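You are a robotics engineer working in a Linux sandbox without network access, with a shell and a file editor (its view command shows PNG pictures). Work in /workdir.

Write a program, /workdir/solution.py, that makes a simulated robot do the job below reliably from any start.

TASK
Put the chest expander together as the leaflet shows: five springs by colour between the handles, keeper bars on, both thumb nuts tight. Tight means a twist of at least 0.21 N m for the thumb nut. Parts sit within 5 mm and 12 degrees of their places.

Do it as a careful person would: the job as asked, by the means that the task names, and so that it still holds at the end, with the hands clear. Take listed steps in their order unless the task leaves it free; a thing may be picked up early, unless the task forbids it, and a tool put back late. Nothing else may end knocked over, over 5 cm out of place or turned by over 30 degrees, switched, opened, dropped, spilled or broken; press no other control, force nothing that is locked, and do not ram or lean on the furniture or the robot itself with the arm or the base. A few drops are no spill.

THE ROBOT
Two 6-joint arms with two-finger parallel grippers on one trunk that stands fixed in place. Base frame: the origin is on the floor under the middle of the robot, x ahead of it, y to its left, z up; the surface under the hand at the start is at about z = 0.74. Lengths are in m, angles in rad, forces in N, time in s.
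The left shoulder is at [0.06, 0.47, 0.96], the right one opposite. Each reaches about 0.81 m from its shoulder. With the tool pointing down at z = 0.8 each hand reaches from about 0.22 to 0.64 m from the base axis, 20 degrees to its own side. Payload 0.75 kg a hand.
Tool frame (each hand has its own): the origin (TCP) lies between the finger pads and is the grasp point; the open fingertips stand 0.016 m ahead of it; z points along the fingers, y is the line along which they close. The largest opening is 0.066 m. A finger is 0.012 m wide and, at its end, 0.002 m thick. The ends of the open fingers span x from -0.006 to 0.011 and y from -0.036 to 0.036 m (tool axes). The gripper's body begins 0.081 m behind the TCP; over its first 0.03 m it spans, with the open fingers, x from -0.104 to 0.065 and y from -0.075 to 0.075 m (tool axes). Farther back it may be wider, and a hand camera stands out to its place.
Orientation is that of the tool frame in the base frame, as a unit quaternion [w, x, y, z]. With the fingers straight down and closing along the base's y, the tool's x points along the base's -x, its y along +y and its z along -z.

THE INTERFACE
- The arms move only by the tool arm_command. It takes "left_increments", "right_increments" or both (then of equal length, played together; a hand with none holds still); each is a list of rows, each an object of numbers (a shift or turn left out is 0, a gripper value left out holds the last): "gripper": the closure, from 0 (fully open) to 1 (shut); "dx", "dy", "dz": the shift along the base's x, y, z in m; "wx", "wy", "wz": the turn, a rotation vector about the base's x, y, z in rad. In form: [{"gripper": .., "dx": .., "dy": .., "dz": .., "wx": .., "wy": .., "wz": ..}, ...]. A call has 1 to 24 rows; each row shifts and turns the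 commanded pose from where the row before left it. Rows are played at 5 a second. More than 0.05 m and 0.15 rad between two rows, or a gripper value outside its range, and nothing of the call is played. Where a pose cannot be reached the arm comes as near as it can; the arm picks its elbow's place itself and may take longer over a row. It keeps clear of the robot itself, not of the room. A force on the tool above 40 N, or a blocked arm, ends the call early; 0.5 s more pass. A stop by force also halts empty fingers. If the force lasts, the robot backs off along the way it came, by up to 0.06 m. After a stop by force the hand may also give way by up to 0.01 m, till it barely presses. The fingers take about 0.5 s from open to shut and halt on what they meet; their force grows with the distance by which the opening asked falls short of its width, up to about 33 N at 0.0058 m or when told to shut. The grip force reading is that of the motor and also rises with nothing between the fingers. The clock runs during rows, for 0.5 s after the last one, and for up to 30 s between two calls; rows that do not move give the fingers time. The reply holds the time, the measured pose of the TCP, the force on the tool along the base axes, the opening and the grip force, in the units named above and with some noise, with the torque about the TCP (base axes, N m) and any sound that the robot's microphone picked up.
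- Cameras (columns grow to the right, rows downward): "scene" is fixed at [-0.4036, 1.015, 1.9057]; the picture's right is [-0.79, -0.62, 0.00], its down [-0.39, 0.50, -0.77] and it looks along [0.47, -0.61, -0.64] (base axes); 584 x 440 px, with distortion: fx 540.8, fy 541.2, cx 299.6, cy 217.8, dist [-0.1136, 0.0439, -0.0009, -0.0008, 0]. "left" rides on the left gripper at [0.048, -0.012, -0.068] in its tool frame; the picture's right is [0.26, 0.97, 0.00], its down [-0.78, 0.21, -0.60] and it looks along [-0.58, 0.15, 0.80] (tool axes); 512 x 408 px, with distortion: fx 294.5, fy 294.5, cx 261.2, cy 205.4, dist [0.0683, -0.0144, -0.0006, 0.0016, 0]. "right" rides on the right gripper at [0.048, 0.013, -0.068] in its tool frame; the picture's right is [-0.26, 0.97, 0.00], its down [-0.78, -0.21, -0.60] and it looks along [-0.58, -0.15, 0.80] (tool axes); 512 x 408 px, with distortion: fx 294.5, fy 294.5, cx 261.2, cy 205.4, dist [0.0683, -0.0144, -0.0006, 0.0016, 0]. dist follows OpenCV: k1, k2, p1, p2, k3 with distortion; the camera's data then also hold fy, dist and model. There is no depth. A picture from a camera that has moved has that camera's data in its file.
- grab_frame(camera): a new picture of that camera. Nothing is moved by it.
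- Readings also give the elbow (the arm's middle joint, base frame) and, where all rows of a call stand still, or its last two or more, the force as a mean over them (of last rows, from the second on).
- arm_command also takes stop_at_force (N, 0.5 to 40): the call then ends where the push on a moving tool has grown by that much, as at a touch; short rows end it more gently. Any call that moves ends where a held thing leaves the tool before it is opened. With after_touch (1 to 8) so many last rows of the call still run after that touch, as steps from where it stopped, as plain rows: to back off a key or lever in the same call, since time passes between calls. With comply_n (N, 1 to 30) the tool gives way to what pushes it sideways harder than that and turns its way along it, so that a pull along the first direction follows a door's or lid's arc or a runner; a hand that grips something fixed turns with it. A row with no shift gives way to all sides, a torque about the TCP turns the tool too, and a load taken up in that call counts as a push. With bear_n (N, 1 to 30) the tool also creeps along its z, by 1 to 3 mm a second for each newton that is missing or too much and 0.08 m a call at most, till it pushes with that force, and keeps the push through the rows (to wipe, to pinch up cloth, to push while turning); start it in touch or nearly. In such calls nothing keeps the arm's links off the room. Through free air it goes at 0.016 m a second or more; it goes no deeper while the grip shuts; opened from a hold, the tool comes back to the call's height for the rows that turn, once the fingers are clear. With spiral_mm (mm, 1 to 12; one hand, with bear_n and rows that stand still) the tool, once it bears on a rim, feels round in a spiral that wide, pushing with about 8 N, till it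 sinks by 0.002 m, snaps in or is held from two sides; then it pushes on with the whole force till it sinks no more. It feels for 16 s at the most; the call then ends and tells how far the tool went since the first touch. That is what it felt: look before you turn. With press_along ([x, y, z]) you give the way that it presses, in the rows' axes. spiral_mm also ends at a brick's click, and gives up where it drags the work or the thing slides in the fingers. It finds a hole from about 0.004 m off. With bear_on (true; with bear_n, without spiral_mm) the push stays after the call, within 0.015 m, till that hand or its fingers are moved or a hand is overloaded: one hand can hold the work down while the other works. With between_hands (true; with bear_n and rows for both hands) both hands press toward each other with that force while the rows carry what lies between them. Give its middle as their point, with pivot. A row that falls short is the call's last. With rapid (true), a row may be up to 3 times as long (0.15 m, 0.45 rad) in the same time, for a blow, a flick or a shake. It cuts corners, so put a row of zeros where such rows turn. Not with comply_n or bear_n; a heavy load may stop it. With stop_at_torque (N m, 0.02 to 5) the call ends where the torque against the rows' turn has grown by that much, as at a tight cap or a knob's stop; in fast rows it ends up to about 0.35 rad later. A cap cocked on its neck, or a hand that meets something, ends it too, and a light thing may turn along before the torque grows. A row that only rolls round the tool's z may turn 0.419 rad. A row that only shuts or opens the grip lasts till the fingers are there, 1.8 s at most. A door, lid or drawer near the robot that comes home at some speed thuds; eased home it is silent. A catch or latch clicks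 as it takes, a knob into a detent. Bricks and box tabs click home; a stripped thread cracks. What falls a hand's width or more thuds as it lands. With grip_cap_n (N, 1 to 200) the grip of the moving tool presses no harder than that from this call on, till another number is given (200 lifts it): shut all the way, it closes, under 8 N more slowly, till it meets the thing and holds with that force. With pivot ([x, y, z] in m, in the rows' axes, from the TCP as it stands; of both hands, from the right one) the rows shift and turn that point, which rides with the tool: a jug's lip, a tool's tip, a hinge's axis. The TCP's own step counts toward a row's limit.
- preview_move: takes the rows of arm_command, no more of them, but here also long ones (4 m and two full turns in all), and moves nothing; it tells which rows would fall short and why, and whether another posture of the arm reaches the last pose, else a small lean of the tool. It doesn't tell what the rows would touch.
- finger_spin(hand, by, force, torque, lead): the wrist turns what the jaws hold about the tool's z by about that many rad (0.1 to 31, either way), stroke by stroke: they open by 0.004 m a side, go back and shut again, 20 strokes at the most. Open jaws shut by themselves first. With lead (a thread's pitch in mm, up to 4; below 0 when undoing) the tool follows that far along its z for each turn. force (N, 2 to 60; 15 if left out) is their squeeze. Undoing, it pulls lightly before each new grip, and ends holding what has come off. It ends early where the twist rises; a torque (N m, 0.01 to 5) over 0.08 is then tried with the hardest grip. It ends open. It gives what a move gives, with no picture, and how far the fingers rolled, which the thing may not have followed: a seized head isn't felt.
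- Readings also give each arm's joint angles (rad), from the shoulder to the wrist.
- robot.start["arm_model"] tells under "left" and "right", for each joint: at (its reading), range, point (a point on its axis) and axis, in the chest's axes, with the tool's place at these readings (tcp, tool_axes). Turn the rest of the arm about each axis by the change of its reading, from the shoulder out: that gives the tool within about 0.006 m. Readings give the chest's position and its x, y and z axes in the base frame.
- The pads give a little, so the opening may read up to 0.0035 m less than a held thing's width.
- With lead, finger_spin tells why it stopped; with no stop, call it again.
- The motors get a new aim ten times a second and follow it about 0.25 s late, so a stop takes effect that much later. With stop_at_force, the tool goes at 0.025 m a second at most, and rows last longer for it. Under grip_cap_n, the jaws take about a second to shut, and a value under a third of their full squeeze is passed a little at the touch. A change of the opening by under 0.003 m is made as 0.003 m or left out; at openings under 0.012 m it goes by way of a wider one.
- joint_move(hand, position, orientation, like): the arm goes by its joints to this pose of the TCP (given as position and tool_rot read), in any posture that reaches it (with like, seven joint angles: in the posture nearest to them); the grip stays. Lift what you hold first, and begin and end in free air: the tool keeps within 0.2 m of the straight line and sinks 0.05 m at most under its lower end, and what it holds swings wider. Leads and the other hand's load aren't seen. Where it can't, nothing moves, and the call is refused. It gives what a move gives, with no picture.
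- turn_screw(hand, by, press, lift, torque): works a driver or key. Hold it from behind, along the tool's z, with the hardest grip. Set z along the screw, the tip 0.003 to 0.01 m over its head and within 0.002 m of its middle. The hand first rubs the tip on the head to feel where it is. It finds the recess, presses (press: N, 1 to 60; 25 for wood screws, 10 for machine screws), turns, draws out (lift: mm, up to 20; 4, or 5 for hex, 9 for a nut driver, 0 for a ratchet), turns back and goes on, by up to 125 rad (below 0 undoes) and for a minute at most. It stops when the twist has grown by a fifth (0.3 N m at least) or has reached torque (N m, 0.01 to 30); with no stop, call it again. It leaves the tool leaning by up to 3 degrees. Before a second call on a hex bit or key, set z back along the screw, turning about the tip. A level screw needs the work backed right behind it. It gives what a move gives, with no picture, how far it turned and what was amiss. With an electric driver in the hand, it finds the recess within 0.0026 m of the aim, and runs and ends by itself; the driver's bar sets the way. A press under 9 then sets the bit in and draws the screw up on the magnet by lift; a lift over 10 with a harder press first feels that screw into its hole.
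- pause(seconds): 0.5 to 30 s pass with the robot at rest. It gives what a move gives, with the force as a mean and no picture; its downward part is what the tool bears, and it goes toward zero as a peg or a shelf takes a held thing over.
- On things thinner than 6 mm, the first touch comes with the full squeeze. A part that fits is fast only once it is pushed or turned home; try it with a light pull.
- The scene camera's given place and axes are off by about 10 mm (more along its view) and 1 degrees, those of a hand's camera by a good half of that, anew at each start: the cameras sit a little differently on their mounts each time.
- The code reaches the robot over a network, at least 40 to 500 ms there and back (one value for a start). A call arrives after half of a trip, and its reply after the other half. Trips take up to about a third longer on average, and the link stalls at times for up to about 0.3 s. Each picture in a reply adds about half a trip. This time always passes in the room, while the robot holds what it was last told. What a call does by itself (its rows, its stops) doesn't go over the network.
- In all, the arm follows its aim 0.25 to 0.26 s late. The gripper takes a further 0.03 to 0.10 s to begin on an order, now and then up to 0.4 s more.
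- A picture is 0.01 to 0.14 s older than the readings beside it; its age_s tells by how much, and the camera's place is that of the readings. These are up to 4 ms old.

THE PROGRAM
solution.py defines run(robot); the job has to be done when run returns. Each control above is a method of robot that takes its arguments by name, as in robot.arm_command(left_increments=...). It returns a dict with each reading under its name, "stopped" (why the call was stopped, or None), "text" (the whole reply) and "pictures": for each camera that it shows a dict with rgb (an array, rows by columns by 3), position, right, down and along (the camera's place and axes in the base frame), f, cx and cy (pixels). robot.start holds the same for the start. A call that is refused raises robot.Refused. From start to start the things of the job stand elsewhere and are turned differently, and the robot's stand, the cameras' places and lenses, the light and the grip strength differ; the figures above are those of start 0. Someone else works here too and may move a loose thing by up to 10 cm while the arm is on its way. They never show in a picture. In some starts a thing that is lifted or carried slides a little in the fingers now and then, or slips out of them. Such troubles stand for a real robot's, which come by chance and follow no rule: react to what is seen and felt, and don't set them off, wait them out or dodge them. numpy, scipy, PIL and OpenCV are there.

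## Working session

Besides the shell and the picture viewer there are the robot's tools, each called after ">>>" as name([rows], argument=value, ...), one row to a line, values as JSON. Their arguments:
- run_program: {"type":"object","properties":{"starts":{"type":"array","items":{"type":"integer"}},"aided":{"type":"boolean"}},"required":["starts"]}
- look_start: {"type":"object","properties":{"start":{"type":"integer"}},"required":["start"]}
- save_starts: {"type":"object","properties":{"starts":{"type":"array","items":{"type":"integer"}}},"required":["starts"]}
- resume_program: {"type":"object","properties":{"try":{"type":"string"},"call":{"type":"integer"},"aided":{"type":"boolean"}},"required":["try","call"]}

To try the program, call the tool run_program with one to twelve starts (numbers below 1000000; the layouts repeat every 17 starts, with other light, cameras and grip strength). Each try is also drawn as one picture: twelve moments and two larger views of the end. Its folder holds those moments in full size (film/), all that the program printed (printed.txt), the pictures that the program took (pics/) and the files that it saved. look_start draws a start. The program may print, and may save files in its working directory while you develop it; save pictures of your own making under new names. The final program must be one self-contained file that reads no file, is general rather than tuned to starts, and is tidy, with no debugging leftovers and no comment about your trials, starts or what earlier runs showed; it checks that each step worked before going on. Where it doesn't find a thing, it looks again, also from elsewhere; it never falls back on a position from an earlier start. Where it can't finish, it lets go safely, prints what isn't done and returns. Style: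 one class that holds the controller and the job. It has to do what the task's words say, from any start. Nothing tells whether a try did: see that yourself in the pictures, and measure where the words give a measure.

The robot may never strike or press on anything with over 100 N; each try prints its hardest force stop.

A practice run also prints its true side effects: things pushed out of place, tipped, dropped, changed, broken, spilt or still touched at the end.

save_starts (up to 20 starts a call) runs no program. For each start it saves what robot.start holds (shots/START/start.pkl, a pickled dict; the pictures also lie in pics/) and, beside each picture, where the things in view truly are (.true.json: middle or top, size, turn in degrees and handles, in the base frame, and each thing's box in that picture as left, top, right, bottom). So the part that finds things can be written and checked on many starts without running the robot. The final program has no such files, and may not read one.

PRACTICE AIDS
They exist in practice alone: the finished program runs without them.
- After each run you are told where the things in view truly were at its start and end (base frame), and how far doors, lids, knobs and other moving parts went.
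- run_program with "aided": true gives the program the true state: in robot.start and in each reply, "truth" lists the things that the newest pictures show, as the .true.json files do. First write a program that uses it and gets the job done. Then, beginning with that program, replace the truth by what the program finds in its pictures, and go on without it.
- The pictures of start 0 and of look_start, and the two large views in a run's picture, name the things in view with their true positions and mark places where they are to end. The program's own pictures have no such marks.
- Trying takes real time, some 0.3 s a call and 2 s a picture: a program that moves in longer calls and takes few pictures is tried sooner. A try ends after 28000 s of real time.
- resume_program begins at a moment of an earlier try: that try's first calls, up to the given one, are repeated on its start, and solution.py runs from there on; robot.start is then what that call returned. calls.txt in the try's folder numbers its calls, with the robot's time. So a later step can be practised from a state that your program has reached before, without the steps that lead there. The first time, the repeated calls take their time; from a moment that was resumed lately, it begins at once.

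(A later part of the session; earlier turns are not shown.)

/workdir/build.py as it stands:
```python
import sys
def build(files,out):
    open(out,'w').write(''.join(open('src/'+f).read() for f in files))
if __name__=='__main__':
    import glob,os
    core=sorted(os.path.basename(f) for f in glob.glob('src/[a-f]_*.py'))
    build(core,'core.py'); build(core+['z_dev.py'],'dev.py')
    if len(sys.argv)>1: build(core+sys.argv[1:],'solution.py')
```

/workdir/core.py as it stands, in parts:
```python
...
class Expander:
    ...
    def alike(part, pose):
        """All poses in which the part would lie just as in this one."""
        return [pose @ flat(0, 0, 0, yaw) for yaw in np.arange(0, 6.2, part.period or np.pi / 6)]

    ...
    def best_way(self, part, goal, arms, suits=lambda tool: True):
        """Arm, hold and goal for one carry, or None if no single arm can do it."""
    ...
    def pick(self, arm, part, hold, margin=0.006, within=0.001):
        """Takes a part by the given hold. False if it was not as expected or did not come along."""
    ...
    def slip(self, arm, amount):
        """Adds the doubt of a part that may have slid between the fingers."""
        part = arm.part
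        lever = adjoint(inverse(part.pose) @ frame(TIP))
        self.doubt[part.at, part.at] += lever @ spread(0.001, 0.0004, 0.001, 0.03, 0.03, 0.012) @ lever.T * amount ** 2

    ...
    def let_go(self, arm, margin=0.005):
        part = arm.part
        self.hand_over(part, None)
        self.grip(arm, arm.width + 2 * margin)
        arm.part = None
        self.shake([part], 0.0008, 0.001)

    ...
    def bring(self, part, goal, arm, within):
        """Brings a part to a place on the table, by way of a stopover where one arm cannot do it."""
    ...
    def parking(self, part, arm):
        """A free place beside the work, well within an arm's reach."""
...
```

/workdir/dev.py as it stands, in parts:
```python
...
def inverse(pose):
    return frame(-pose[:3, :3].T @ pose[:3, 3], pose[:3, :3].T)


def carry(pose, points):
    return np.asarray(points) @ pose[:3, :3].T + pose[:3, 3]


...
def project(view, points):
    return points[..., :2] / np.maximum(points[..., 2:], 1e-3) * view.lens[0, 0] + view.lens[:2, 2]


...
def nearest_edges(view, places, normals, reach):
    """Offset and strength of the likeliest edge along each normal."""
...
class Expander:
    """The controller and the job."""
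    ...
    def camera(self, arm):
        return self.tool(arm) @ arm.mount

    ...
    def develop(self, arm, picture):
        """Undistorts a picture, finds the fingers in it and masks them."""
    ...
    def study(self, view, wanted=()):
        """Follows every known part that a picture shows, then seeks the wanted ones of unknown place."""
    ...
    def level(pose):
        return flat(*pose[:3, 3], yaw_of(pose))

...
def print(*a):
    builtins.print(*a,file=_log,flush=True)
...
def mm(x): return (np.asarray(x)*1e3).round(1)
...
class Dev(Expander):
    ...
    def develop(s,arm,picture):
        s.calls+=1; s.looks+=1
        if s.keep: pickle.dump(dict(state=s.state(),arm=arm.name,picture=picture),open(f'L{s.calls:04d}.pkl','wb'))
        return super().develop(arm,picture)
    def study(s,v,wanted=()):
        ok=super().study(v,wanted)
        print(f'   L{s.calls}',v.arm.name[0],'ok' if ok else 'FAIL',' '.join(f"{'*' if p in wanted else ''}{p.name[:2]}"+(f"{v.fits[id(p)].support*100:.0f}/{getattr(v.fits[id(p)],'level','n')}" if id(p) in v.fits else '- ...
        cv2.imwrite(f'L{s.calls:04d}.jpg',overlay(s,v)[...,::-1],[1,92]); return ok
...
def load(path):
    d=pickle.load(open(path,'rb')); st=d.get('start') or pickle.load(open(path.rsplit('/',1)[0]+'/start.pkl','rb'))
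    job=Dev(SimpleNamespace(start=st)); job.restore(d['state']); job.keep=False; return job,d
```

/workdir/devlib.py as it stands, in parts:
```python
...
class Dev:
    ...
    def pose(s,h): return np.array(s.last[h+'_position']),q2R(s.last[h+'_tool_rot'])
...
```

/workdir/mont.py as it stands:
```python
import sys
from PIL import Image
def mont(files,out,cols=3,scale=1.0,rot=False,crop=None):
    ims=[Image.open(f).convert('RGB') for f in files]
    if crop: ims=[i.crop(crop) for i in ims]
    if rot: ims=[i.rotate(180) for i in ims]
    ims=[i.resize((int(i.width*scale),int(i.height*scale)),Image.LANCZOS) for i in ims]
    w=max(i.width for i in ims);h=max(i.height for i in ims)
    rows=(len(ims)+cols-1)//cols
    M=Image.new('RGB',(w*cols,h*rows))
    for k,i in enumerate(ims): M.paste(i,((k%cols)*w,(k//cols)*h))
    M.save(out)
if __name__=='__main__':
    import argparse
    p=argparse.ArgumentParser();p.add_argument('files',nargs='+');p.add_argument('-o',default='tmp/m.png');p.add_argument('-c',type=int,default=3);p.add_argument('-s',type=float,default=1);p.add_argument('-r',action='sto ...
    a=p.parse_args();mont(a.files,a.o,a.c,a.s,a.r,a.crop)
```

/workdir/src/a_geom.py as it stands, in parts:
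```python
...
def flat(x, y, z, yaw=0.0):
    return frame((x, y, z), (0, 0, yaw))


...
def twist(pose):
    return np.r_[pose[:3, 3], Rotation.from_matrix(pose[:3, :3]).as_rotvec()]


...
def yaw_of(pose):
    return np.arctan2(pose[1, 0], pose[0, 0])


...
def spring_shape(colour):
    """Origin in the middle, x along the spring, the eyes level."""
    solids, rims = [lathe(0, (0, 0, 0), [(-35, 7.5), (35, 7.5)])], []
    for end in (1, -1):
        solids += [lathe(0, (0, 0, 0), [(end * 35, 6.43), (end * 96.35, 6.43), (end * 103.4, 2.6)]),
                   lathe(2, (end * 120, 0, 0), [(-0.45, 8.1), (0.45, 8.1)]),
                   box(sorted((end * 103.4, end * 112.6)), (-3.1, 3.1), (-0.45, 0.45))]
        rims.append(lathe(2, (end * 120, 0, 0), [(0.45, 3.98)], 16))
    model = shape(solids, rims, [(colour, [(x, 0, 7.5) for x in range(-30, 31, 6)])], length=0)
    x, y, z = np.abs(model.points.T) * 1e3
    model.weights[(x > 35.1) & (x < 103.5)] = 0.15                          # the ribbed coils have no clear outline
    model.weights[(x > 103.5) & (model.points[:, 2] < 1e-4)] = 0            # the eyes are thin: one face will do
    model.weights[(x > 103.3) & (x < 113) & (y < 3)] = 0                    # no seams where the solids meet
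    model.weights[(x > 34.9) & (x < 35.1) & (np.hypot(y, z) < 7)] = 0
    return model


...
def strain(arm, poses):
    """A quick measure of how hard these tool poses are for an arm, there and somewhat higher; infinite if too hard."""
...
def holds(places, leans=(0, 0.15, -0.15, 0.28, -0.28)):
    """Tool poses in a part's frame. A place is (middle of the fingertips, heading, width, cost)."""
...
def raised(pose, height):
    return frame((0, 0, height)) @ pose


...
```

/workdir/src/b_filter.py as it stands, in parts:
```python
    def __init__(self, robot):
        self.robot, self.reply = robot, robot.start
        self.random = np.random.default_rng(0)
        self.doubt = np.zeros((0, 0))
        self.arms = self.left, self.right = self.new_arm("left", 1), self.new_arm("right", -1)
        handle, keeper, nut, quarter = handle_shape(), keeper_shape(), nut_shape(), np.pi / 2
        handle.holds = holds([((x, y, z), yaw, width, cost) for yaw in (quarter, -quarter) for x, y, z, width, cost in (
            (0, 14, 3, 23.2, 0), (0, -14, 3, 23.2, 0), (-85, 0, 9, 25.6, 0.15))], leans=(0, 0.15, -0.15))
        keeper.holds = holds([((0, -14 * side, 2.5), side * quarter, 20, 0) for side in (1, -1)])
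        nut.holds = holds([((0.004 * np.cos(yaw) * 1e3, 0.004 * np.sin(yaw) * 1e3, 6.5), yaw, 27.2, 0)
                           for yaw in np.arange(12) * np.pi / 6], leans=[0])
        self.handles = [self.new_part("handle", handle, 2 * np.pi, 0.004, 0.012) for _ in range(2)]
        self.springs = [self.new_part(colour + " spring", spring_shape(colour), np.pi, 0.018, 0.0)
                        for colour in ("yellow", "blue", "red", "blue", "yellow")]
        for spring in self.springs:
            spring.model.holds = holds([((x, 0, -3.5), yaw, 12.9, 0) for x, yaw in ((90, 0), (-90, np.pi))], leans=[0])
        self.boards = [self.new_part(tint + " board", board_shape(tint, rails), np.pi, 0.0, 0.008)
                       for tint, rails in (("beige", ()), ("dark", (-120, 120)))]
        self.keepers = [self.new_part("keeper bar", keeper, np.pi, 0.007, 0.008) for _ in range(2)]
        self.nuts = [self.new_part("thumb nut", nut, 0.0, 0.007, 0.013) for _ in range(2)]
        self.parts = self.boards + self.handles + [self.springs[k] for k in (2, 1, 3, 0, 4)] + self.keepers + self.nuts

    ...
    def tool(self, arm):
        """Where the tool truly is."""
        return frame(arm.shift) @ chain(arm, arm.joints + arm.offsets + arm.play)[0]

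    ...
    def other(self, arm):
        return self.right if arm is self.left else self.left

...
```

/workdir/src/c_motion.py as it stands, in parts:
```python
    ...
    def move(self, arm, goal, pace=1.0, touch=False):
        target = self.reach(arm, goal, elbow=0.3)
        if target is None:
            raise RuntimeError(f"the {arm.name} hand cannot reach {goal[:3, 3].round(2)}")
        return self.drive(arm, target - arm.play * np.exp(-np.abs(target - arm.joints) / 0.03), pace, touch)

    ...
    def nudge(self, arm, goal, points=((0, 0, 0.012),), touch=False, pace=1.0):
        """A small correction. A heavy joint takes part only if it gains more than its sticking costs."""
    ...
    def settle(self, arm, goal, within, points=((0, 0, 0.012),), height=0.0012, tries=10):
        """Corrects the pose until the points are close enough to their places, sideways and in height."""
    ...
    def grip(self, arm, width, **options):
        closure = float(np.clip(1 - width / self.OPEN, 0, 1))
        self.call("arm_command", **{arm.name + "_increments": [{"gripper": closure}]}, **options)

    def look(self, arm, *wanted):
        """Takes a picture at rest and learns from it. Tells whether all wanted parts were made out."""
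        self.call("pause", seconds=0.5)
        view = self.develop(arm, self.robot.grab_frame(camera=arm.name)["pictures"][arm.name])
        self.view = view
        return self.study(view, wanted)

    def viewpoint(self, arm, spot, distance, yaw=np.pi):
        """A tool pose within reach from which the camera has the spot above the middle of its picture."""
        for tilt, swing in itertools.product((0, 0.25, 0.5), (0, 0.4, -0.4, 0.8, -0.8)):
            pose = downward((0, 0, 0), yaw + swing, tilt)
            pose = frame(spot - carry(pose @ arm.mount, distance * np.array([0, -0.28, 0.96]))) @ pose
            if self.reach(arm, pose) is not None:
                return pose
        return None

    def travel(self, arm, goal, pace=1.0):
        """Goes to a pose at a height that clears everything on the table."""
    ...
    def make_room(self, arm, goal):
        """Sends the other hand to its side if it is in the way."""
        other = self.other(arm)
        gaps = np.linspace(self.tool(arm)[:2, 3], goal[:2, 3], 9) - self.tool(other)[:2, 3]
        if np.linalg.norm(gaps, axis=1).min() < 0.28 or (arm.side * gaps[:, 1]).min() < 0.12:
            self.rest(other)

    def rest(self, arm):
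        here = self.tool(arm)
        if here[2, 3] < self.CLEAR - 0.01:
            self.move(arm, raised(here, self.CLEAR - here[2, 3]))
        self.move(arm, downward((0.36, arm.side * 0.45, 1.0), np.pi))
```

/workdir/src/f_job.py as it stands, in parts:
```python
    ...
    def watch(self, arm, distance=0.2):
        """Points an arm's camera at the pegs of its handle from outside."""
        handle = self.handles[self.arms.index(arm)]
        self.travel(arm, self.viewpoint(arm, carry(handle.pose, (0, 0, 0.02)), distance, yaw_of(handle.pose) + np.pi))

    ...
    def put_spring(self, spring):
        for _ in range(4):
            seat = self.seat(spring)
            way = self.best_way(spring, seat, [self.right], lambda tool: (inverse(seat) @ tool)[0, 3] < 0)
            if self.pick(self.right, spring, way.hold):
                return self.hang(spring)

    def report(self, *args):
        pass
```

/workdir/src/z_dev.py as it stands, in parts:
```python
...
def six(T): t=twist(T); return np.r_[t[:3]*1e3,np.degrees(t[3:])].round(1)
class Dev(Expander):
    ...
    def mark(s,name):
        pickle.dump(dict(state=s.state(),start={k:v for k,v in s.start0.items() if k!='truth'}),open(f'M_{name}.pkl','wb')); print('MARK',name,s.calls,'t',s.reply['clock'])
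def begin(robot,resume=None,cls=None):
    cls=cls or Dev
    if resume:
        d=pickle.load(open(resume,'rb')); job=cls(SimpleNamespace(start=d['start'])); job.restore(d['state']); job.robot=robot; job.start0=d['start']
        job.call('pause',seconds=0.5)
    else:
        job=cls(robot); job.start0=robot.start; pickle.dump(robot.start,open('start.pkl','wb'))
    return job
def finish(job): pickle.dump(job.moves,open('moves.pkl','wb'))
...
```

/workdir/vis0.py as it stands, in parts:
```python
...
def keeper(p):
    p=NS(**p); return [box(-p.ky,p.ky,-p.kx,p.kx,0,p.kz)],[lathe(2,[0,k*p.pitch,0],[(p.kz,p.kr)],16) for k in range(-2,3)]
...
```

```bash
cd /workdir; cat runs/011_start0/log.txt runs/011_start0/printed.txt
```

```text
   L186 l ok *ha85/0 *ha90/0
[ 239.6   -0.3   -0.5   -0.1    0.  -179.9]
   L190 r ok *re89/0 bl85/0 ye82/0 ye65/1
   L194 r ok *re82/0 bl93/0 ye70/0
199 gripped red spring 12.8 [ 0.   0.6  1.1 -0.2 -0.2 -0.1]
   L202 r ok *re84/0 bl97/0 ye65/0
202 held red spring 12.8 [ 1.   1.2 -2.2  4.   0.6 -0.1]
   L208 l FAIL be100/0 *ha-- *re-- ke79/0 th97/0 th98/0
   L210 r ok *ha90/0 *re85/0
210 over red spring [False, True] [-1.8 -0.6 47.7 -1.2 -0.6 48.6] [ 1.1  1.5 -2.8  5.   0.6  0. ] 12.8
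   L213 l FAIL be100/0 *ha-- *re-- ke80/0 th96/0 th100/0
   L215 r ok *ha95/0 *re87/0
215 near red spring [False, True] [ 0.2 -1.3 29.6  0.3 -1.3 28.6] [ 1.2  1.6 -3.1  5.5  0.4 -0.1] 12.8
   L220 l FAIL be100/0 *ha-- *re-- ke84/0 th95/0 th98/0
   L222 r ok *ha95/0 *re91/0
222 hover red spring [False, True] [-0.1  0.4 27.3  0.2  0.5 24.3] [ 1.2  1.8 -3.4  5.9  0.2 -0.1] 12.8
223 lowered red spring [-0.8  0.8  5.3  0.3  0.8  3.1]
   L225 l FAIL be100/0 *ha-- *re-- ke74/0 th98/0 th99/0
   L227 r ok *ha97/1 *re91/0
227 down red spring [False, True] [-2.1  0.2  4.1  0.3  0.2  3. ] [ 1.   1.5 -3.   4.9  0.5 -0.4] 12.8
   L232 l FAIL be100/0 *ha-- *re-- ke67/0 th98/0 th98/0
   L234 r ok *ha93/0 ha84/0 *re87/0
234 hung red spring [False, True] [-0.   0.2  1.7  0.5  0.2  0.3]
MARK S2 234 t 392.1
   L239 r ok *bl86/0 bl69/0 ye88/0
   L243 r ok *bl85/0 ye90/0 ye70/1
248 gripped blue spring 12.8 [-1.   0.2  0.2 -0.  -0.2  0.1]
   L251 r ok *bl88/0 ye91/0 ye78/0
251 held blue spring 12.8 [ 1.7  0.5 -0.8  1.   0.6  0.1]
   L256 l FAIL be100/0 *ha-- *bl-- ke67/0 th98/0 th98/0
   L258 r ok *ha92/0 re90/0 *bl84/0
258 over blue spring [False, True] [-3.5  0.1 34.8 -0.4  0.1 39. ] [ 1.6  0.7 -1.6  1.5  1.4 -0.2] 12.8
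   L261 l FAIL be100/0 *ha-- *bl-- ke67/0 th96/0 th98/0
   L263 r ok *ha91/0 re94/0 *bl86/0
263 near blue spring [False, True] [ 0.1 -1.8 19.2 -0.4 -1.8 16.8] [ 1.6  0.6 -1.9  1.5  0.9 -0.1] 12.8
   L275 l FAIL be100/0 *ha-- *bl-- ke68/0 th96/0 th100/0
   L277 r ok *ha91/0 re97/0 *bl91/0
277 hover blue spring [False, True] [ 1.8 -0.6 15.8 -0.  -0.6 11.3] [ 1.6  0.6 -2.1  1.7  0.9 -0. ] 12.8
   L281 l FAIL be100/0 *ha-- *bl-- ke66/0 th95/0 th100/0
   L283 r ok *ha93/0 re97/0 *bl88/0
283 hover blue spring [False, True] [ 0.8  0.3 15.2  0.2  0.3 13.2] [ 1.7  0.7 -2.3  1.7  0.8 -0. ] 12.8
284 lowered blue spring [ 0.5 -0.6  3.9  0.  -0.6  3.1]
   L286 l FAIL be100/0 *ha-- *bl-- ke67/0 th98/0 th98/0
   L288 r ok *ha92/0 re94/0 *bl96/0
288 down blue spring [False, True] [ 0.8 -0.7  4.5 -0.2 -0.7  3. ] [ 1.8  0.7 -2.5  1.9  0.6  0. ] 12.8
   L293 l FAIL be100/0 *ha-- *bl-- ke66/0 th97/0 th100/0
   L295 r ok *ha93/0 ha81/0 re87/0 *bl90/0
295 hung blue spring [False, True] [-0.3 -0.4  1.9 -0.  -0.4  0.5]
MARK S1 295 t 482.3
```

```bash
cd /workdir && python3 mont.py runs/011_start0/L0186.jpg runs/011_start0/L0202.jpg runs/011_start0/L0222.jpg runs/011_start0/L0283.jpg runs/011_start0/L0288.jpg runs/011_start0/L0295.jpg -c 3 -s 1 -o tmp/a.png
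```

```text
(no output)
```

View /workdir/tmp/a.png

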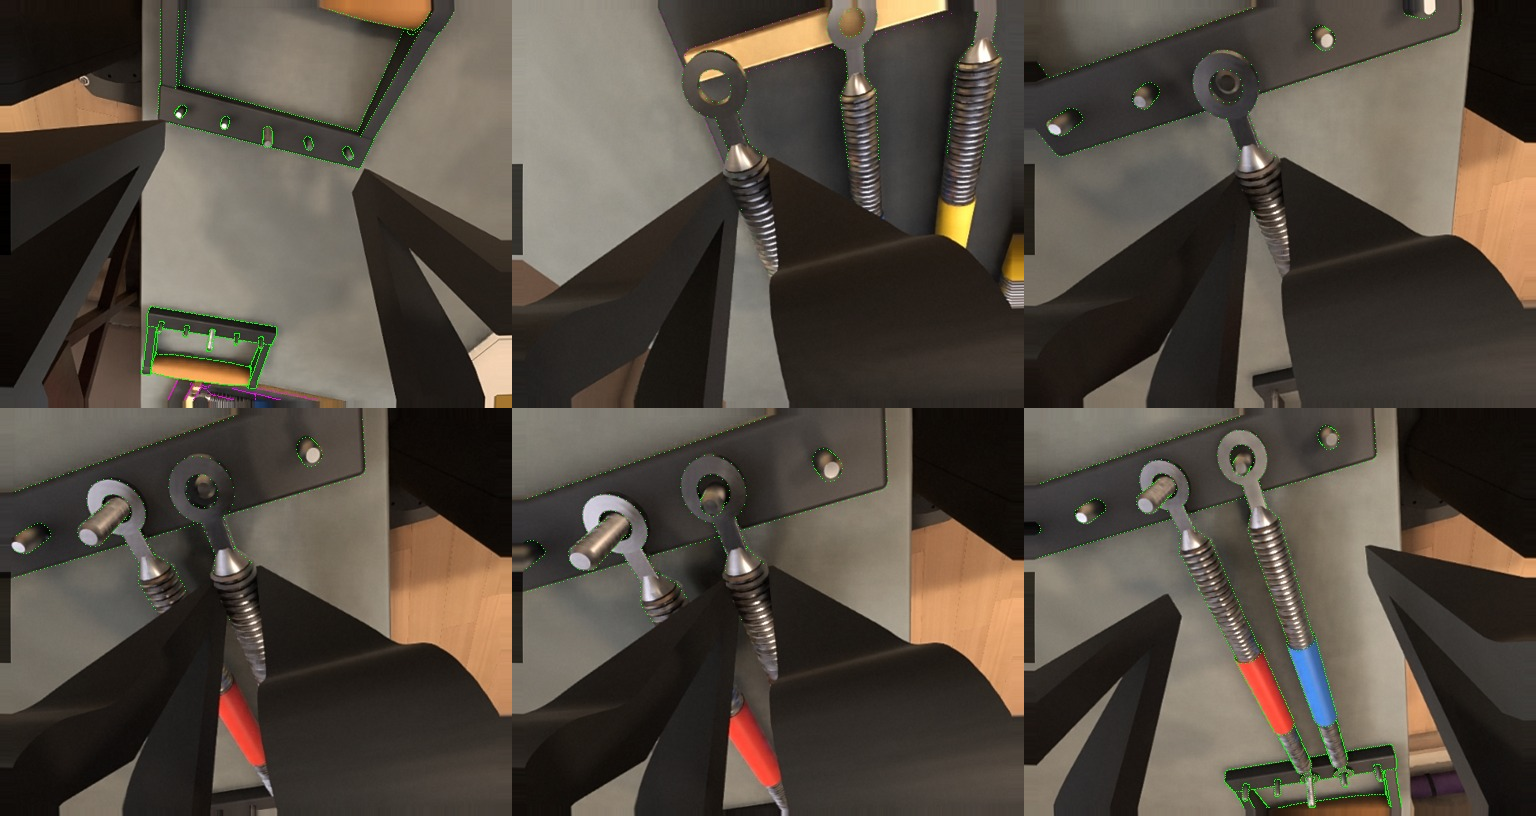

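```bash
cd /workdir && cat > t5.py <<'EOF'
import sys
from dev import *
import dev
def eyefit(path,k):
    job,d=load(path); arm=job.right if d['arm']=='right' else job.left
    v=Expander.develop(job,arm,d['picture']); Expander.study(job,v,job.handles)
    sp=job.springs[k]; B=job.handles[1]
    y=0.028*(k-2); c0=carry(B.pose,(0,-y,0.0109))
    cam=inverse(job.camera(arm))@job.level(B.pose); c0=np.array([0,-y,0.0109])
    out=[]
    for r0 in (0.0081,0.00398):
        c=c0.copy(); r=r0; c[:2]=carry(inverse(B.pose)@sp.pose,[(-.12,0,0),(.12,0,0)])[np.argmin(np.abs(carry(inverse(B.pose)@sp.pose,[(-.12,0,0),(.12,0,0)])[:,0]))][:2]
        for it in range(6):
            a=np.radians(np.arange(35,326,3)); n=np.c_[np.cos(a),np.sin(a),0*a]
            P=project(v,carry(cam,c+r*n)); Q=project(v,carry(cam,c+(r+1e-4)*n)); N=Q-P; g=np.linalg.norm(N,axis=1); N/=g[:,None]
            o,st=nearest_edges(v,P,N,3 if it<3 else 1.5); o=o/g*1e-4; w=st/(1+(o/2e-4)**2)
            x=np.linalg.lstsq(np.c_[n[:,:2],np.ones(len(a))]*w[:,None],o*w,rcond=None)[0]; c[:2]+=x[:2]; r+=x[2]
        out+= [mm(c[:2]-c0[:2]),round(r*1e3,2)]
    print(path,k,*out)
for n,k in ((234,2),(258,2),(263,2),(277,2),(288,2),(295,2),(295,1)): eyefit(f'runs/011_start0/L{n:04d}.pkl',k)
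EOF
cp runs/010_start0/start.pkl runs/011_start0/; OMP_NUM_THREADS=1 python3 t5.py
```

```text
runs/011_start0/L0234.pkl 2 [-0.3 -0.6] 8.19 [-0.3 -0.6] 4.29
runs/011_start0/L0258.pkl 2 [-0.3 -1.2] 8.21 [-0.2 -1.1] 4.29
runs/011_start0/L0263.pkl 2 [-0.3 -1.3] 8.24 [-0.2 -1.3] 4.28
runs/011_start0/L0277.pkl 2 [-0.7 -0.3] 8.0 [ 0.1 -1.4] 4.24
runs/011_start0/L0288.pkl 2 [-0.3 -0.3] 8.24 [ 0.1 -1.5] 4.16
runs/011_start0/L0295.pkl 2 [ 0.2 -1.2] 8.2 [ 0.2 -1.1] 4.27
runs/011_start0/L0295.pkl 1 [-0.8 -0.2] 8.19 [-0.8 -0.2] 4.27
```

```bash
cd /workdir && cat > t6.py <<'EOF'
from dev import *
ims=[]
for n,(l,t) in ((288,(40,40)),(202,(290,0)),(295,(200,300)),(243,(130,20))):
    d=pickle.load(open(f'runs/011_start0/L{n:04d}.pkl','rb')); im=d['picture']['rgb'][t:t+108,l:l+150]
    ims.append(cv2.resize(im,None,fx=5,fy=5,interpolation=cv2.INTER_CUBIC))
cv2.imwrite('tmp/a.png',np.vstack([np.hstack(ims[:2]),np.hstack(ims[2:])])[...,::-1])
EOF
OMP_NUM_THREADS=1 python3 t6.py
```

```text
(no output)
```

View /workdir/tmp/a.png

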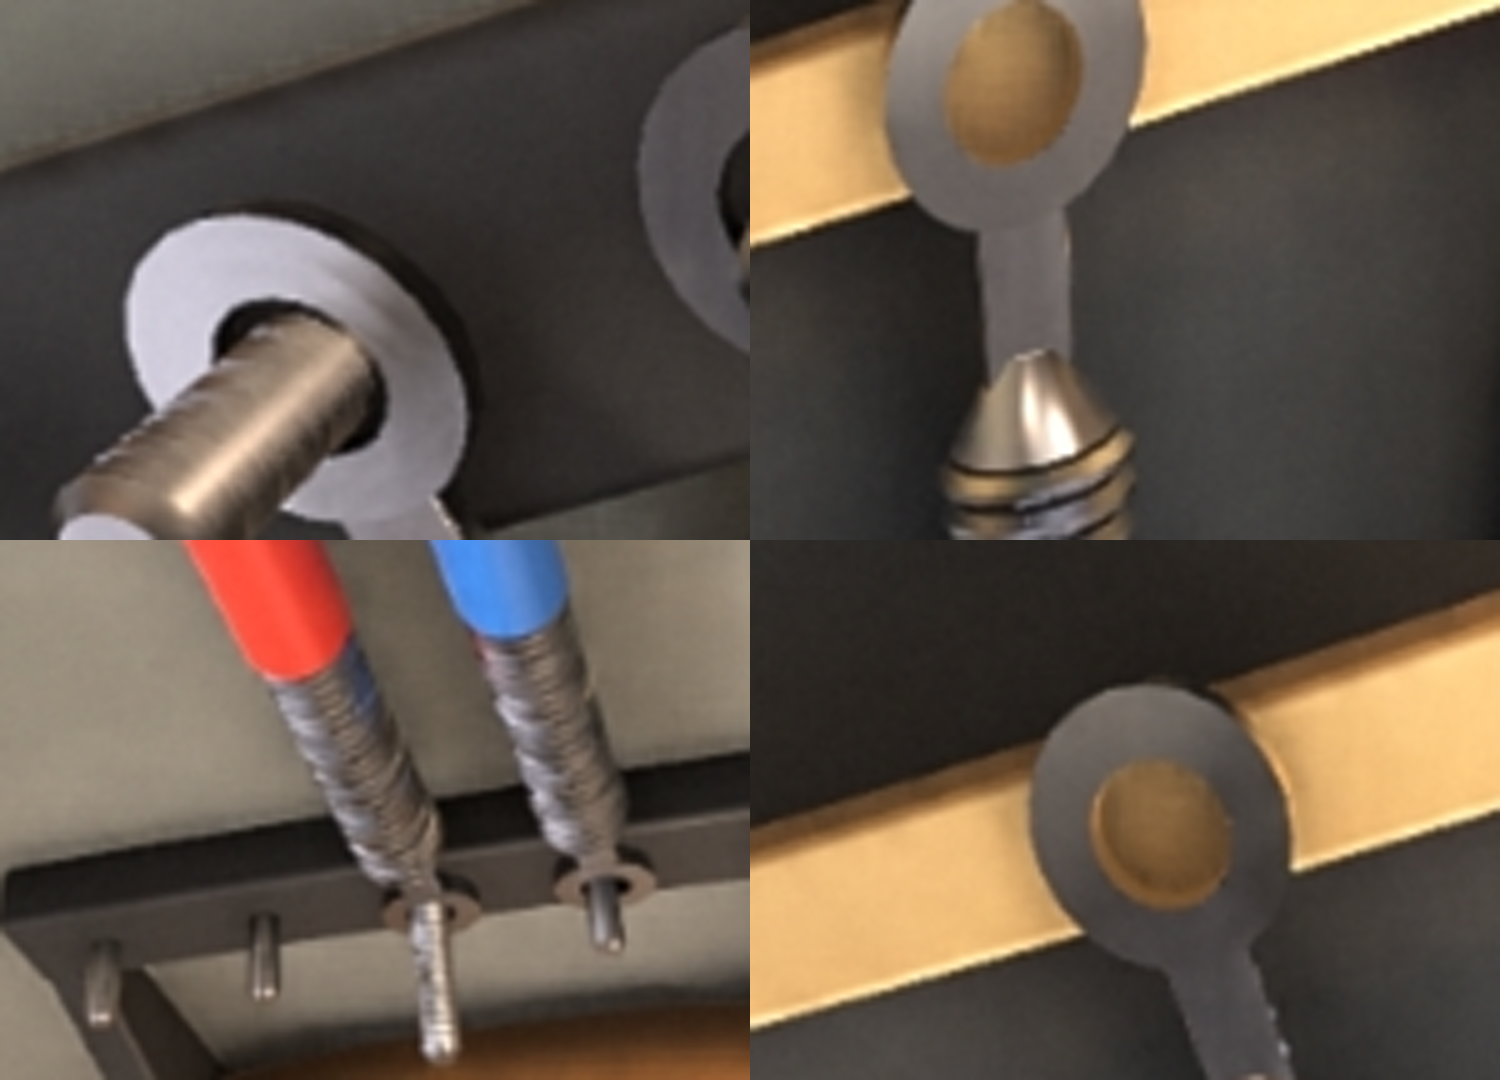

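```bash
cd /workdir && python3 - <<'EOF'
p='src/a_geom.py'; s=open(p).read()
s=s.replace('[(-0.45, 8.1), (0.45, 8.1)]','[(-1.25, 8), (1.25, 8)]').replace('(-3.1, 3.1), (-0.45, 0.45))','(-3.1, 3.1), (-1.25, 1.25))').replace('[(0.45, 3.98)], 16','[(1.25, 4.2)], 16')
s=s.replace("(model.points[:, 2] < 1e-4)] = 0            # the eyes are thin: one face will do","(model.points[:, 2] < 1e-3)] = 0            # only the eyes' upper faces stand out")
open(p,'w').write(s)
p='src/b_filter.py'; s=open(p).read()
s=s.replace('np.pi, 0.018, 0.0)','np.pi, 0.019, 0.0)')
s=s.replace('holds([((0, -14 * side, 2.5), side * quarter, 20, 0) for side in (1, -1)])','holds([((0, 0, 3), side * quarter, 20, 0) for side in (1, -1)])')
s=s.replace('''holds([((0.004 * np.cos(yaw) * 1e3, 0.004 * np.sin(yaw) * 1e3, 6.5), yaw, 27.2, 0)
                           for yaw in np.arange(12) * np.pi / 6], leans=[0])''','''holds([((4 * np.cos(yaw), 4 * np.sin(yaw), 3.5), yaw, 27.2, 0)
                           for yaw in np.arange(12) * np.pi / 6], leans=[0])''')
open(p,'w').write(s)
p='src/c_motion.py'; s=open(p).read()
s=s.replace('def viewpoint(self, arm, spot, distance, yaw=np.pi):','def viewpoint(self, arm, spot, distance, yaw=np.pi, tilts=(0, 0.25, 0.5)):').replace('itertools.product((0, 0.25, 0.5), (0, 0.4','itertools.product(tilts, (0, 0.4')
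s=s.replace('.min() < 0.28 or','.min() < 0.235 or')
open(p,'w').write(s)
p='src/f_job.py'; s=open(p).read()
s=s.replace('0.0105','0.01125').replace('''distance, yaw_of(handle.pose) + np.pi))''','''distance, yaw_of(handle.pose) + np.pi, [0.4]))''')
s=s.replace('''    def report(self''','''    def lower_onto(self, arm, handle, height, stages):
        """Lowers the held part over a handle's stud. A stage is the height of the entry, the depth to reach and the marks."""
        part = arm.part
        turned = min(self.alike(part, np.eye(4)), key=lambda pose: strain(arm, handle.pose @ pose @ inverse(part.pose)) + np.linalg.norm(twist(inverse(self.tool(arm)) @ handle.pose @ pose @ inverse(part.pose))[3:]) * 0.001)

        def place(z):
            return self.level(handle.pose) @ flat(0, 0, z) @ turned

        def goal(z):
            return place(z) @ inverse(part.pose)

        def observe(what, marks):
            seen = [self.look(eye, part, handle) for eye in (self.other(arm), arm)]
            gaps = carry(self.place(part), marks) - carry(place(0), marks)
            self.report(what, part, seen, mm(gaps).ravel(), six(part.pose @ arm.hold.pose), mm(arm.width))
            return gaps

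        marks = stages[-1][2]
        self.travel(arm, goal(0.06), pace=0.6)
        self.slip(arm, 0.5)
        observe("over", marks)
        self.move(arm, goal(0.04), pace=0.5)
        observe("near", marks)
        for entry, depth, marks in stages:
            points = carry(part.pose, marks)
            for _ in range(5):
                for _ in range(3):
                    self.settle(arm, goal(entry + 0.002), 0.0006, points, height=0.001)
                    if np.linalg.norm(observe("hover", marks)[:, :2], axis=1).max() < 0.0008:
                        break
                self.nudge(arm, goal(depth), points, touch=True, pace=0.3)
                self.report("lowered", part, mm(carry(self.place(part), marks) - carry(place(0), marks)).ravel(), self.reply[arm.name + "_contact_force"])
                if observe("down", marks)[:, 2].mean() < (entry + depth) / 2:
                    break
                self.move(arm, goal(entry + 0.005), pace=0.5)
            else:
                return False
        return True

    def put_keeper(self, arm, keeper):
        handle = self.handles[self.arms.index(arm)]
        for _ in range(4):
            way = self.best_way(keeper, handle.pose @ flat(0, 0, 0.0125), [arm])
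            if self.pick(arm, keeper, way.hold):
                break
        self.watch(self.other(arm))
        self.lower_onto(arm, handle, 0.0125, [(0.033, 0.025, np.array([(0, -0.02, 0), (0, 0.02, 0)])), (0.022, 0.012, np.array([(0, -0.056, 0), (0, 0.056, 0)]))])
        self.let_go(arm, 0.004)
        self.move(arm, raised(self.tool(arm), 0.03), pace=0.4)
        self.grip(arm, self.OPEN)
        self.move(arm, raised(self.tool(arm), 0.04))
        self.look(arm, keeper, handle)
        self.report("sits", keeper, six(inverse(handle.pose) @ keeper.pose))

    def report(self''')
open(p,'w').write(s)
EOF
cat > src/x3.py <<'EOF'
def run(robot):
    s=begin(robot,'/workdir/runs/010_start0/M_B.pkl'); s.keep=True
    try:
        A,B=s.handles
        for lot in (s.keepers,s.nuts):
            lot.sort(key=lambda p:p.pose[1,3],reverse=True)
            spot=s.parking(lot[1],s.right); print('parking',six(spot))
            s.bring(lot[1],lambda:spot,s.right,0.015)
        s.mark('parked')
        s.rest(s.right)
        s.watch(s.left); s.look(s.left,A,B); print(six(inverse(A.pose)@B.pose))
        for k in (2,1,3,0,4):
            s.put_spring(s.springs[k]); s.mark('S%d'%k)
        for arm,k in zip(s.arms,s.keepers):
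            s.put_keeper(arm,k); s.mark('K'+arm.name)
    except Exception: traceback.print_exc()
    finish(s)
EOF
python3 build.py z_dev.py x3.py
```

```text
(no output)
```

>>> resume_program(try="010_start0", call=181)

```text
start 0: the program ran to its end; ended at 2195 s after 1250 calls; force stops 7, the hardest at 48 N; side effects: exp keeper0 is still touched; picture: runs/012_start0/film.png
truly, at the start (base frame, m): expander handle middle [0.5, 0.074, 0.756], turned -95.0 degrees; expander handle middle [0.44, 0.247, 0.764], turned 82.0 degrees; yellow expander spring middle [0.476, -0.382, 0.759], turned -8.0 degrees; blue expander spring middle [0.482, -0.341, 0.759], turned -8.0 degrees; red expander spring middle [0.458, -0.507, 0.759], turned -8.0 degrees; blue expander spring middle [0.464, -0.465, 0.759], turned -8.0 degrees; yellow expander spring middle [0.47, -0.424, 0.759], turned -8.0 degrees; keeper bar middle [0.548, 0.274, 0.752], turned -4.0 degrees; keeper bar middle [0.603, 0.271, 0.752], turned -4.0 degrees; thumb nut middle [0.394, 0.358, 0.755], turned -94.0 degrees; thumb nut middle [0.475, 0.368, 0.755], turned -136.0 degrees; expander parts board middle [0.488, 0.279, 0.744], turned -94.0 degrees; expander spring board middle [0.47, -0.424, 0.749], turned -98.0 degrees
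truly, at the end (base frame, m): expander handle middle [0.405, 0.146, 0.757], turned -95.0 degrees; expander handle middle [0.393, -0.181, 0.756], turned 78.0 degrees; yellow expander spring middle [0.453, -0.021, 0.751], turned 94.0 degrees; blue expander spring middle [0.433, -0.017, 0.751], turned 92.0 degrees; red expander spring middle [0.401, -0.018, 0.751], turned 90.0 degrees; blue expander spring middle [0.362, -0.01, 0.751], turned 90.0 degrees; yellow expander spring middle [0.302, -0.024, 0.747], turned 68.0 degrees; keeper bar middle [0.233, -0.014, 1.177], turned -76.0 degrees; thumb nut middle [0.474, 0.388, 0.755], turned -136.0 degrees; expander spring board middle [0.47, -0.424, 0.749], turned -98.0 degrees; expander leaflet middle [0.772, -0.053, 0.873], turned -90.0 degrees
Traceback (most recent call last):
  File "solution.py", line 1390, in run
    s.put_keeper(arm,k); s.mark('K'+arm.name)
    ~~~~~~~~~~~~^^^^^^^
  File "solution.py", line 1298, in put_keeper
    self.lower_onto(arm, handle, 0.0125, [(0.033, 0.025, np.array([(0, -0.02, 0), (0, 0.02, 0)])), (0.022, 0.012, np.array([(0, -0.056, 0), (0, 0.056, 0)]))])
    ~~~~~~~~~~~~~~~^^^^^^^^^^^^^^^^^^^^^^^^^^^^^^^^^^^^^^^^^^^^^^^^^^^^^^^^^^^^^^^^^^^^^^^^^^^^^^^^^^^^^^^^^^^^^^^^^^^^^^^^^^^^^^^^^^^^^^^^^^^^^^^^^^^^^^^^^^^
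  File "solution.py", line 1286, in lower_onto
    self.move(arm, goal(entry + 0.005), pace=0.5)
    ~~~~~~~~~^^^^^^^^^^^^^^^^^^^^^^^^^^^^^^^^^^^^
  File "solution.py", line 785, in move
    raise RuntimeError(f"the {arm.name} hand cannot reach {goal[:3, 3].round(2)}")
RuntimeError: the left hand cannot reach [0.41 0.13 0.77]
```

```bash
cd /workdir; cut -c1-170 runs/012_start0/log.txt | head -150
```

```text
parking [ 464. -584.  740.    0.    0.   90.]
182 stopover keeper bar left [308. -52. 740.   0.   0. 180.] 0.17 0
   L186 l ok ha79/0 ye67/0 *ke98/0 ke91/0
   L190 l ok *ke94/0 ke97/0
197 gripped keeper bar 19.2 [-0.   0.4  1.2 -0.5 -0.1  0. ]
   L200 l ok *ke95/0 ke100/0
200 held keeper bar 19.2 [-0.1 -0.5 -1.  -1.9  0.2  0.3]
   L206 l ok ha89/0 *ke94/0
206 held keeper bar 19.2 [-0.1 -0.5 -1.  -1.9  0.2  0.2]
210 laid keeper bar [-0.7  0.4  2.   0.6  0.8  0.2] [2.4, -5.2, 6.2]
   L216 l ok ha87/0 ye75/0 ye67/0 *ke96/0
216 lies keeper bar [-1.3  0.7  0.   0.  -0.   0.1]
   L222 r ok ha88/0 *ke100/1 ke100/0
   L226 r ok ha89/0 *ke91/1
234 gripped keeper bar 19.2 [ 0.1 -0.3 -2.  -0.1 -0.3  0. ]
   L237 r ok ha87/0 *ke91/0
237 held keeper bar 19.2 [-1.  -1.1  0.5 -4.9  0.6  0.1]
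   L243 r ok re100/0 *ke98/0
243 held keeper bar 19.2 [-1.1 -1.1  0.4 -4.7  0.8  0.1]
247 laid keeper bar [-0.3 -2.3  1.  -0.5 -0.3  0.5] [-4.0, 0.5, 5.6]
   L253 r ok re99/0 *ke100/1
253 lies keeper bar [-0.7 -1.7 -0.2 -0.2  5.6  0.4]
parking [ 444. -640.  740.    0.    0.   90.]
253 stopover thumb nut left [328.   0. 740.   0.   0. -30.] 0 0
   L257 l ok ke98/0 *th94/0 th96/0
   L261 l ok ke98/0 *th89/0 th93/0
269 gripped thumb nut 25.2 [ 0.6 -0.   0.5  0.2 -0.3  0.1]
   L272 l ok ke99/0 *th97/0 th96/0
272 held thumb nut 25.2 [-0.  -0.3 -0.1 -0.6  2.4 -0.3]
   L277 l ok ha92/0 ha94/0 *th92/0
277 held thumb nut 25.2 [ 0.1 -0.4 -0.2 -0.8  2.  -0.4]
281 laid thumb nut [ 1.  -0.3  2.1  0.  -0.2 -0.1] [-4.6, 7.1, 6.8]
   L287 l ok ha86/0 ha94/0 ye90/0 ye85/0 *th89/0
287 lies thumb nut [ 2.  -0.2  0.  -0.   0.  -1.8]
   L293 r ok ha92/0 ke92/0 *th94/0
   L297 r ok ha92/0 *th92/0
305 gripped thumb nut 26.8 [ 0.6 -0.2 -0.6 -0.1 -0.  -0.1]
   L308 r ok ha91/0 *th90/0
308 held thumb nut 26.8 [ 1.  -0.1  0.3 -0.3  1.1 -0.2]
   L314 r ok ke100/1 *th87/0
314 held thumb nut 26.8 [ 1.  -0.2  0.5 -0.4  0.9 -0.3]
317 laid thumb nut [-0.5  0.9  0.9  0.5 -0.4  0.1] [-0.5, 0.6, 8.6]
   L323 r ok ke100/0 *th92/0
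323 lies thumb nut [ 0.   1.   0.  -0.   0.  -0.2]
MARK parked 323 t 543.0
   L327 l ok *ha80/0 *ha93/0 re74/0 ye68/0
[239.3  -0.7  -0.1   0.1  -0.  180. ]
   L331 r ok *re93/0 bl92/0 ye76/0 ke96/0
   L335 r ok *re90/0 bl98/0 ye80/0 ke97/0
341 gripped red spring 12.8 [-0.8  0.7 -0.5 -0.5 -0.6 -0.2]
   L344 r ok *re83/0 bl95/0 ye74/0 ke91/0
344 held red spring 12.8 [ 0.9  1.6 -0.9  4.3  2.   0.1]
   L349 l ok ha77/0 *ha93/0 *re74/0 ke76/0
   L351 r ok *ha90/0 *re86/0
351 over red spring [True, True] [-1.1 -1.2 47.   0.2 -1.2 46.9] [ 0.7  0.7 -0.3  1.9  1.5 -0.1] 12.8
   L354 l ok ha79/0 *ha93/0 *re84/0 bl66/0 ye73/0 ke79/0
   L356 r ok *ha92/0 *re100/0
356 near red spring [True, True] [-2.6  0.8 29.2 -1.7  0.8 28.7] [ 0.7  0.6 -0.2  1.6  1.5 -0.1] 12.8
   L368 l ok ha77/0 *ha93/0 *re89/0 ke69/0
   L370 r ok *ha94/0 *re88/0
370 hover red spring [True, True] [ 0.   0.5 26.7  0.5  0.5 26.5] [ 0.6  0.6 -0.1  1.5  1.6 -0.2] 12.8
371 lowered red spring [-0.4 -0.5  1.  -1.5 -0.5  2.7]
   L373 l ok ha77/0 *ha92/0 *re83/0 ye74/0
   L375 r ok *ha95/0 *re85/0
375 down red spring [True, True] [-0.4 -0.3 -0.4 -1.4 -0.3  1.9] [ 0.6  0.4  0.1  1.   1.7 -0.2] 12.8
   L380 l ok ha81/0 *ha92/0 *re76/0 ke68/0
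   L382 r ok *ha90/0 ha79/0 *re88/0
382 hung red spring [True, True] [-0.  -0.   0.5 -1.2 -0.   0.1]
MARK S2 382 t 637.0
   L387 r ok *bl91/0 bl77/1 ye90/0 ke93/0
   L391 r ok *bl90/0 ye95/0 ye76/0
398 gripped blue spring 12.8 [ 0.   0.3  0.7 -0.2 -0.3 -0. ]
   L401 r ok *bl93/0 ye89/0 ye81/0 ke90/0
401 held blue spring 12.8 [ 0.2  0.4 -1.2  0.8  1.2 -0.2]
   L406 l ok ha76/0 *ha92/0 re74/0 *bl69/0 ye75/0 ye63/0 ke88/1
   L408 r ok *ha93/0 re95/0 *bl85/0
408 over blue spring [True, True] [-1.6 -0.4 31.9 -0.6 -0.3 35.9] [ 0.1  0.3 -1.   0.6  1.8 -0.1] 12.8
   L411 l ok ha79/0 *ha92/0 re78/0 *bl85/0 ye72/0 ye65/0 ke88/0
   L413 r ok *ha91/0 re91/0 *bl93/3
413 near blue spring [True, True] [17.1 -0.7 12.7 26.  -0.4  2. ] [ -0.1 -24.8  12.7   0.2  -0.8  -2.5] 12.8
   L423 l ok ha70/0 *ha93/0 re80/0 *bl85/3 ye70/0 ke86/0
   L425 r ok *ha92/0 re92/0 *bl86/0
425 hover blue spring [True, True] [-16.4   0.2  21.4 -26.2   0.5  27.6] [ 0.1  0.6 -0.8  1.7  1.4 -0.4] 12.8
   L435 l ok ha78/0 *ha93/0 re78/0 *bl83/0 ye74/0 ye65/0 ke86/0
   L437 r ok *ha94/0 re94/0 *bl92/3
437 hover blue spring [True, True] [20.2 -0.5  9.6 26.1 -0.4  1.9] [  0.9 -24.9   8.5   0.2   0.1  -1.9] 12.8
   L449 l ok ha71/0 *ha92/0 re80/0 *bl81/3 ye70/0 ke85/0
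   L451 r ok *ha93/0 re94/0 *bl88/0
451 hover blue spring [True, True] [-18.6   0.4  19.4 -26.1   0.6  25.4] [ 0.1  0.5 -1.2  1.6  1.8 -0.2] 12.8
   L463 l ok ha79/0 *ha92/0 re83/0 *bl83/0 ye72/0 ke86/0
   L465 r ok *ha90/0 re91/0 *bl95/3
465 hover blue spring [True, True] [20.2 -0.5 10.4 26.1 -0.3  1.8] [  1.5 -24.8  10.1   0.3   0.3  -1.7] 12.8
466 lowered blue spring [0.5 1.3 5.8 1.5 1.3 2.9]
   L468 l ok ha75/0 *ha90/0 re81/0 *bl87/3 ye83/0 ke86/0
   L470 r ok *ha96/0 re89/0 *bl87/0
470 down blue spring [True, True] [-18.3   2.7  10.8 -24.4   2.8  15.5] [-0.   0.4 -1.1  1.5  2.2 -0.1] 12.8
   L473 l ok ha80/0 *ha92/0 re81/0 *bl83/0 ye75/0 ye63/0 ke88/0
   L475 r ok *ha92/0 re93/0 *bl92/3
475 near blue spring [True, True] [23.8 -0.5  9.7 26.1 -0.3  1.8] [  0.3 -26.   12.6   1.1   0.   -0.9] 12.8
   L479 l ok ha70/0 *ha93/0 re83/0 *bl81/3 ye68/0 ke86/0
   L481 r ok *ha94/0 re93/0 *bl88/2
481 hover blue spring [True, True] [-12.8  -0.6  21.5 -27.2   0.   31.2] [ 0.1 -1.3 -1.7  0.7  2.2  2.7] 12.8
   L493 l ok ha79/0 *ha91/0 re80/0 *bl80/1 ye75/0 ke86/0
   L495 r ok *ha92/0 re90/0 *bl92/3
495 hover blue spring [True, True] [24.  -0.4  7.7 26.1 -0.3  1.6] [  2.5 -26.8   9.7  -0.1   1.1   2.2] 12.8
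   L505 l ok ha73/0 *ha93/0 re82/0 *bl87/3 ye71/0 ke87/0
   L507 r ok *ha92/0 re91/0 *bl93/3
507 hover blue spring [True, True] [17.5 -0.7 11.8 25.  -0.4  3.1] [  4.7 -50.3  20.8  -1.5  -0.8   0.3] 12.8
   L518 l ok ha81/0 *ha93/0 re80/0 *bl66/3 ye68/0 ke86/0
   L520 r ok *ha83/0 re89/0 *bl85/2
520 hover blue spring [True, True] [-49.9   3.7  24.6 -50.5   4.   35.5] [-0.   0.  -1.9  0.3  2.5  0.3] 12.8
521 lowered blue spring [-4.1 -2.5  2.2 -4.  -2.5  2.3]
   L523 l ok ha77/1 *ha86/3 *bl85/0 ye80/0 ye64/0
   L525 r ok *ha88/0 re82/1 *bl87/0
525 down blue spring [True, True] [-37.9  -1.2   1.6  -9.1  -2.6   1.7] [-0.   0.4 -1.4  1.   2.5 -0.6] 12.8
   L528 l ok ha78/1 *ha85/3 *bl87/0 ye67/0 ke86/0
   L530 r ok *ha90/0 re85/1 *bl89/0
530 near blue spring [True, True] [-22.2   2.   17.1  -2.5  -1.   18.8] [-0.1  0.5 -1.2  1.5  2.7 -0.7] 12.8
   L537 l ok ha78/0 *ha86/0 *bl84/0 ye68/0 ke82/0
   L539 r ok *ha91/0 re87/0 *bl97/3
539 hover blue spring [True, True] [17.1  3.3  7.7 26.2  1.8  1.6] [ -6.9 -25.   11.2  -0.9   0.9  -3.1] 12.8
   L551 l ok ha71/0 *ha81/0 *bl83/3 ye80/0 ke86/0
   L553 r ok *ha91/0 re83/0 *bl93/3
553 hover blue spring [True, True] [13.5  3.5  9.4 24.7  1.7  3.3] [-14.8 -47.2  22.   -3.2  -0.   -5.8] 12.8
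   L558 l ok ha74/0 *ha84/0 *bl83/3 ye70/0 ke87/0
   L560 r ok *ha90/0 re82/0 *bl86/1
560 hover blue spring [True, True] [-30.5  -6.1  21.3 -53.7  -0.1  33.7] [-0.4  1.1 -0.9  2.6  3.9 -0.9] 12.8
   L569 l ok ha79/0 *ha86/0 *bl82/0 ye74/0 ke80/0
   L571 r ok *ha89/0 re85/0 *bl89/0
571 hover blue spring [True, True] [ 3.3 -0.6 15.5  0.3  0.  14.7] [-0.5  0.6 -0.9  2.6  4.  -0.3] 12.8
572 lowered blue spring [ 1.   0.9  4.2 -0.2  1.2  2.4]
   L574 l ok ha77/0 *ha85/0 *bl87/0 ye73/0 ke73/0
   L576 r ok *ha85/1 re88/0 *bl89/0
576 down blue spring [True, True] [ 1.4  0.5 12.  -0.5  1.1  1.1] [ 0.1  0.7 -1.2  2.9  1.8 -0.2] 12.8
   L579 l ok ha79/0 *ha85/0 *bl84/0 ye72/0 ke80/0
   L581 r ok *ha93/0 re83/0 *bl88/0
581 near blue spring [True, True] [ 0.9  1.1 17.9  1.7  0.9 17.6] [ 0.1  0.7 -1.2  3.1  1.7 -0.1] 12.8
   L591 l ok ha79/0 *ha85/0 *bl89/0 ye70/0 ke78/0
   L593 r ok *ha93/0 re85/0 *bl95/3
593 hover blue spring [True, True] [22.   2.8  7.1 26.4  2.1  1.4] [ -6.4 -24.7   8.9   2.4   0.2  -1.1] 12.8
   L605 l ok ha72/0 *ha84/0 *bl80/3 ye80/0 ye65/0 ke87/0
   L607 r ok *ha89/0 re85/0 *bl86/0
607 hover blue spring [True, True] [-23.1  -1.6  21.4 -25.6  -1.1  25.9] [-0.1  1.1 -1.2  3.7  2.2 -0.4] 12.8
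   L619 l ok ha79/0 *ha86/0 *bl84/0 ye72/0 ke79/0
   L621 r ok *ha93/0 re83/0 *bl93/3
621 hover blue spring [True, True] [20.2  3.   9.6 26.4  2.   1.6] [ -6.4 -23.7   9.    2.1   0.8  -1.8] 12.8
   L627 l ok ha71/0 *ha82/0 *bl83/3 ye81/0 ye65/0 ke86/0
   L629 r ok *ha92/0 re85/0 *bl84/0
629 hover blue spring [True, True] [-18.9  -2.   19.1 -26.   -0.4  27.3] [-0.2  1.1 -1.2  4.3  2.6 -0.3] 12.8
630 lowered blue spring [-1.5  0.1  3.  -1.3  0.   2.4]
```

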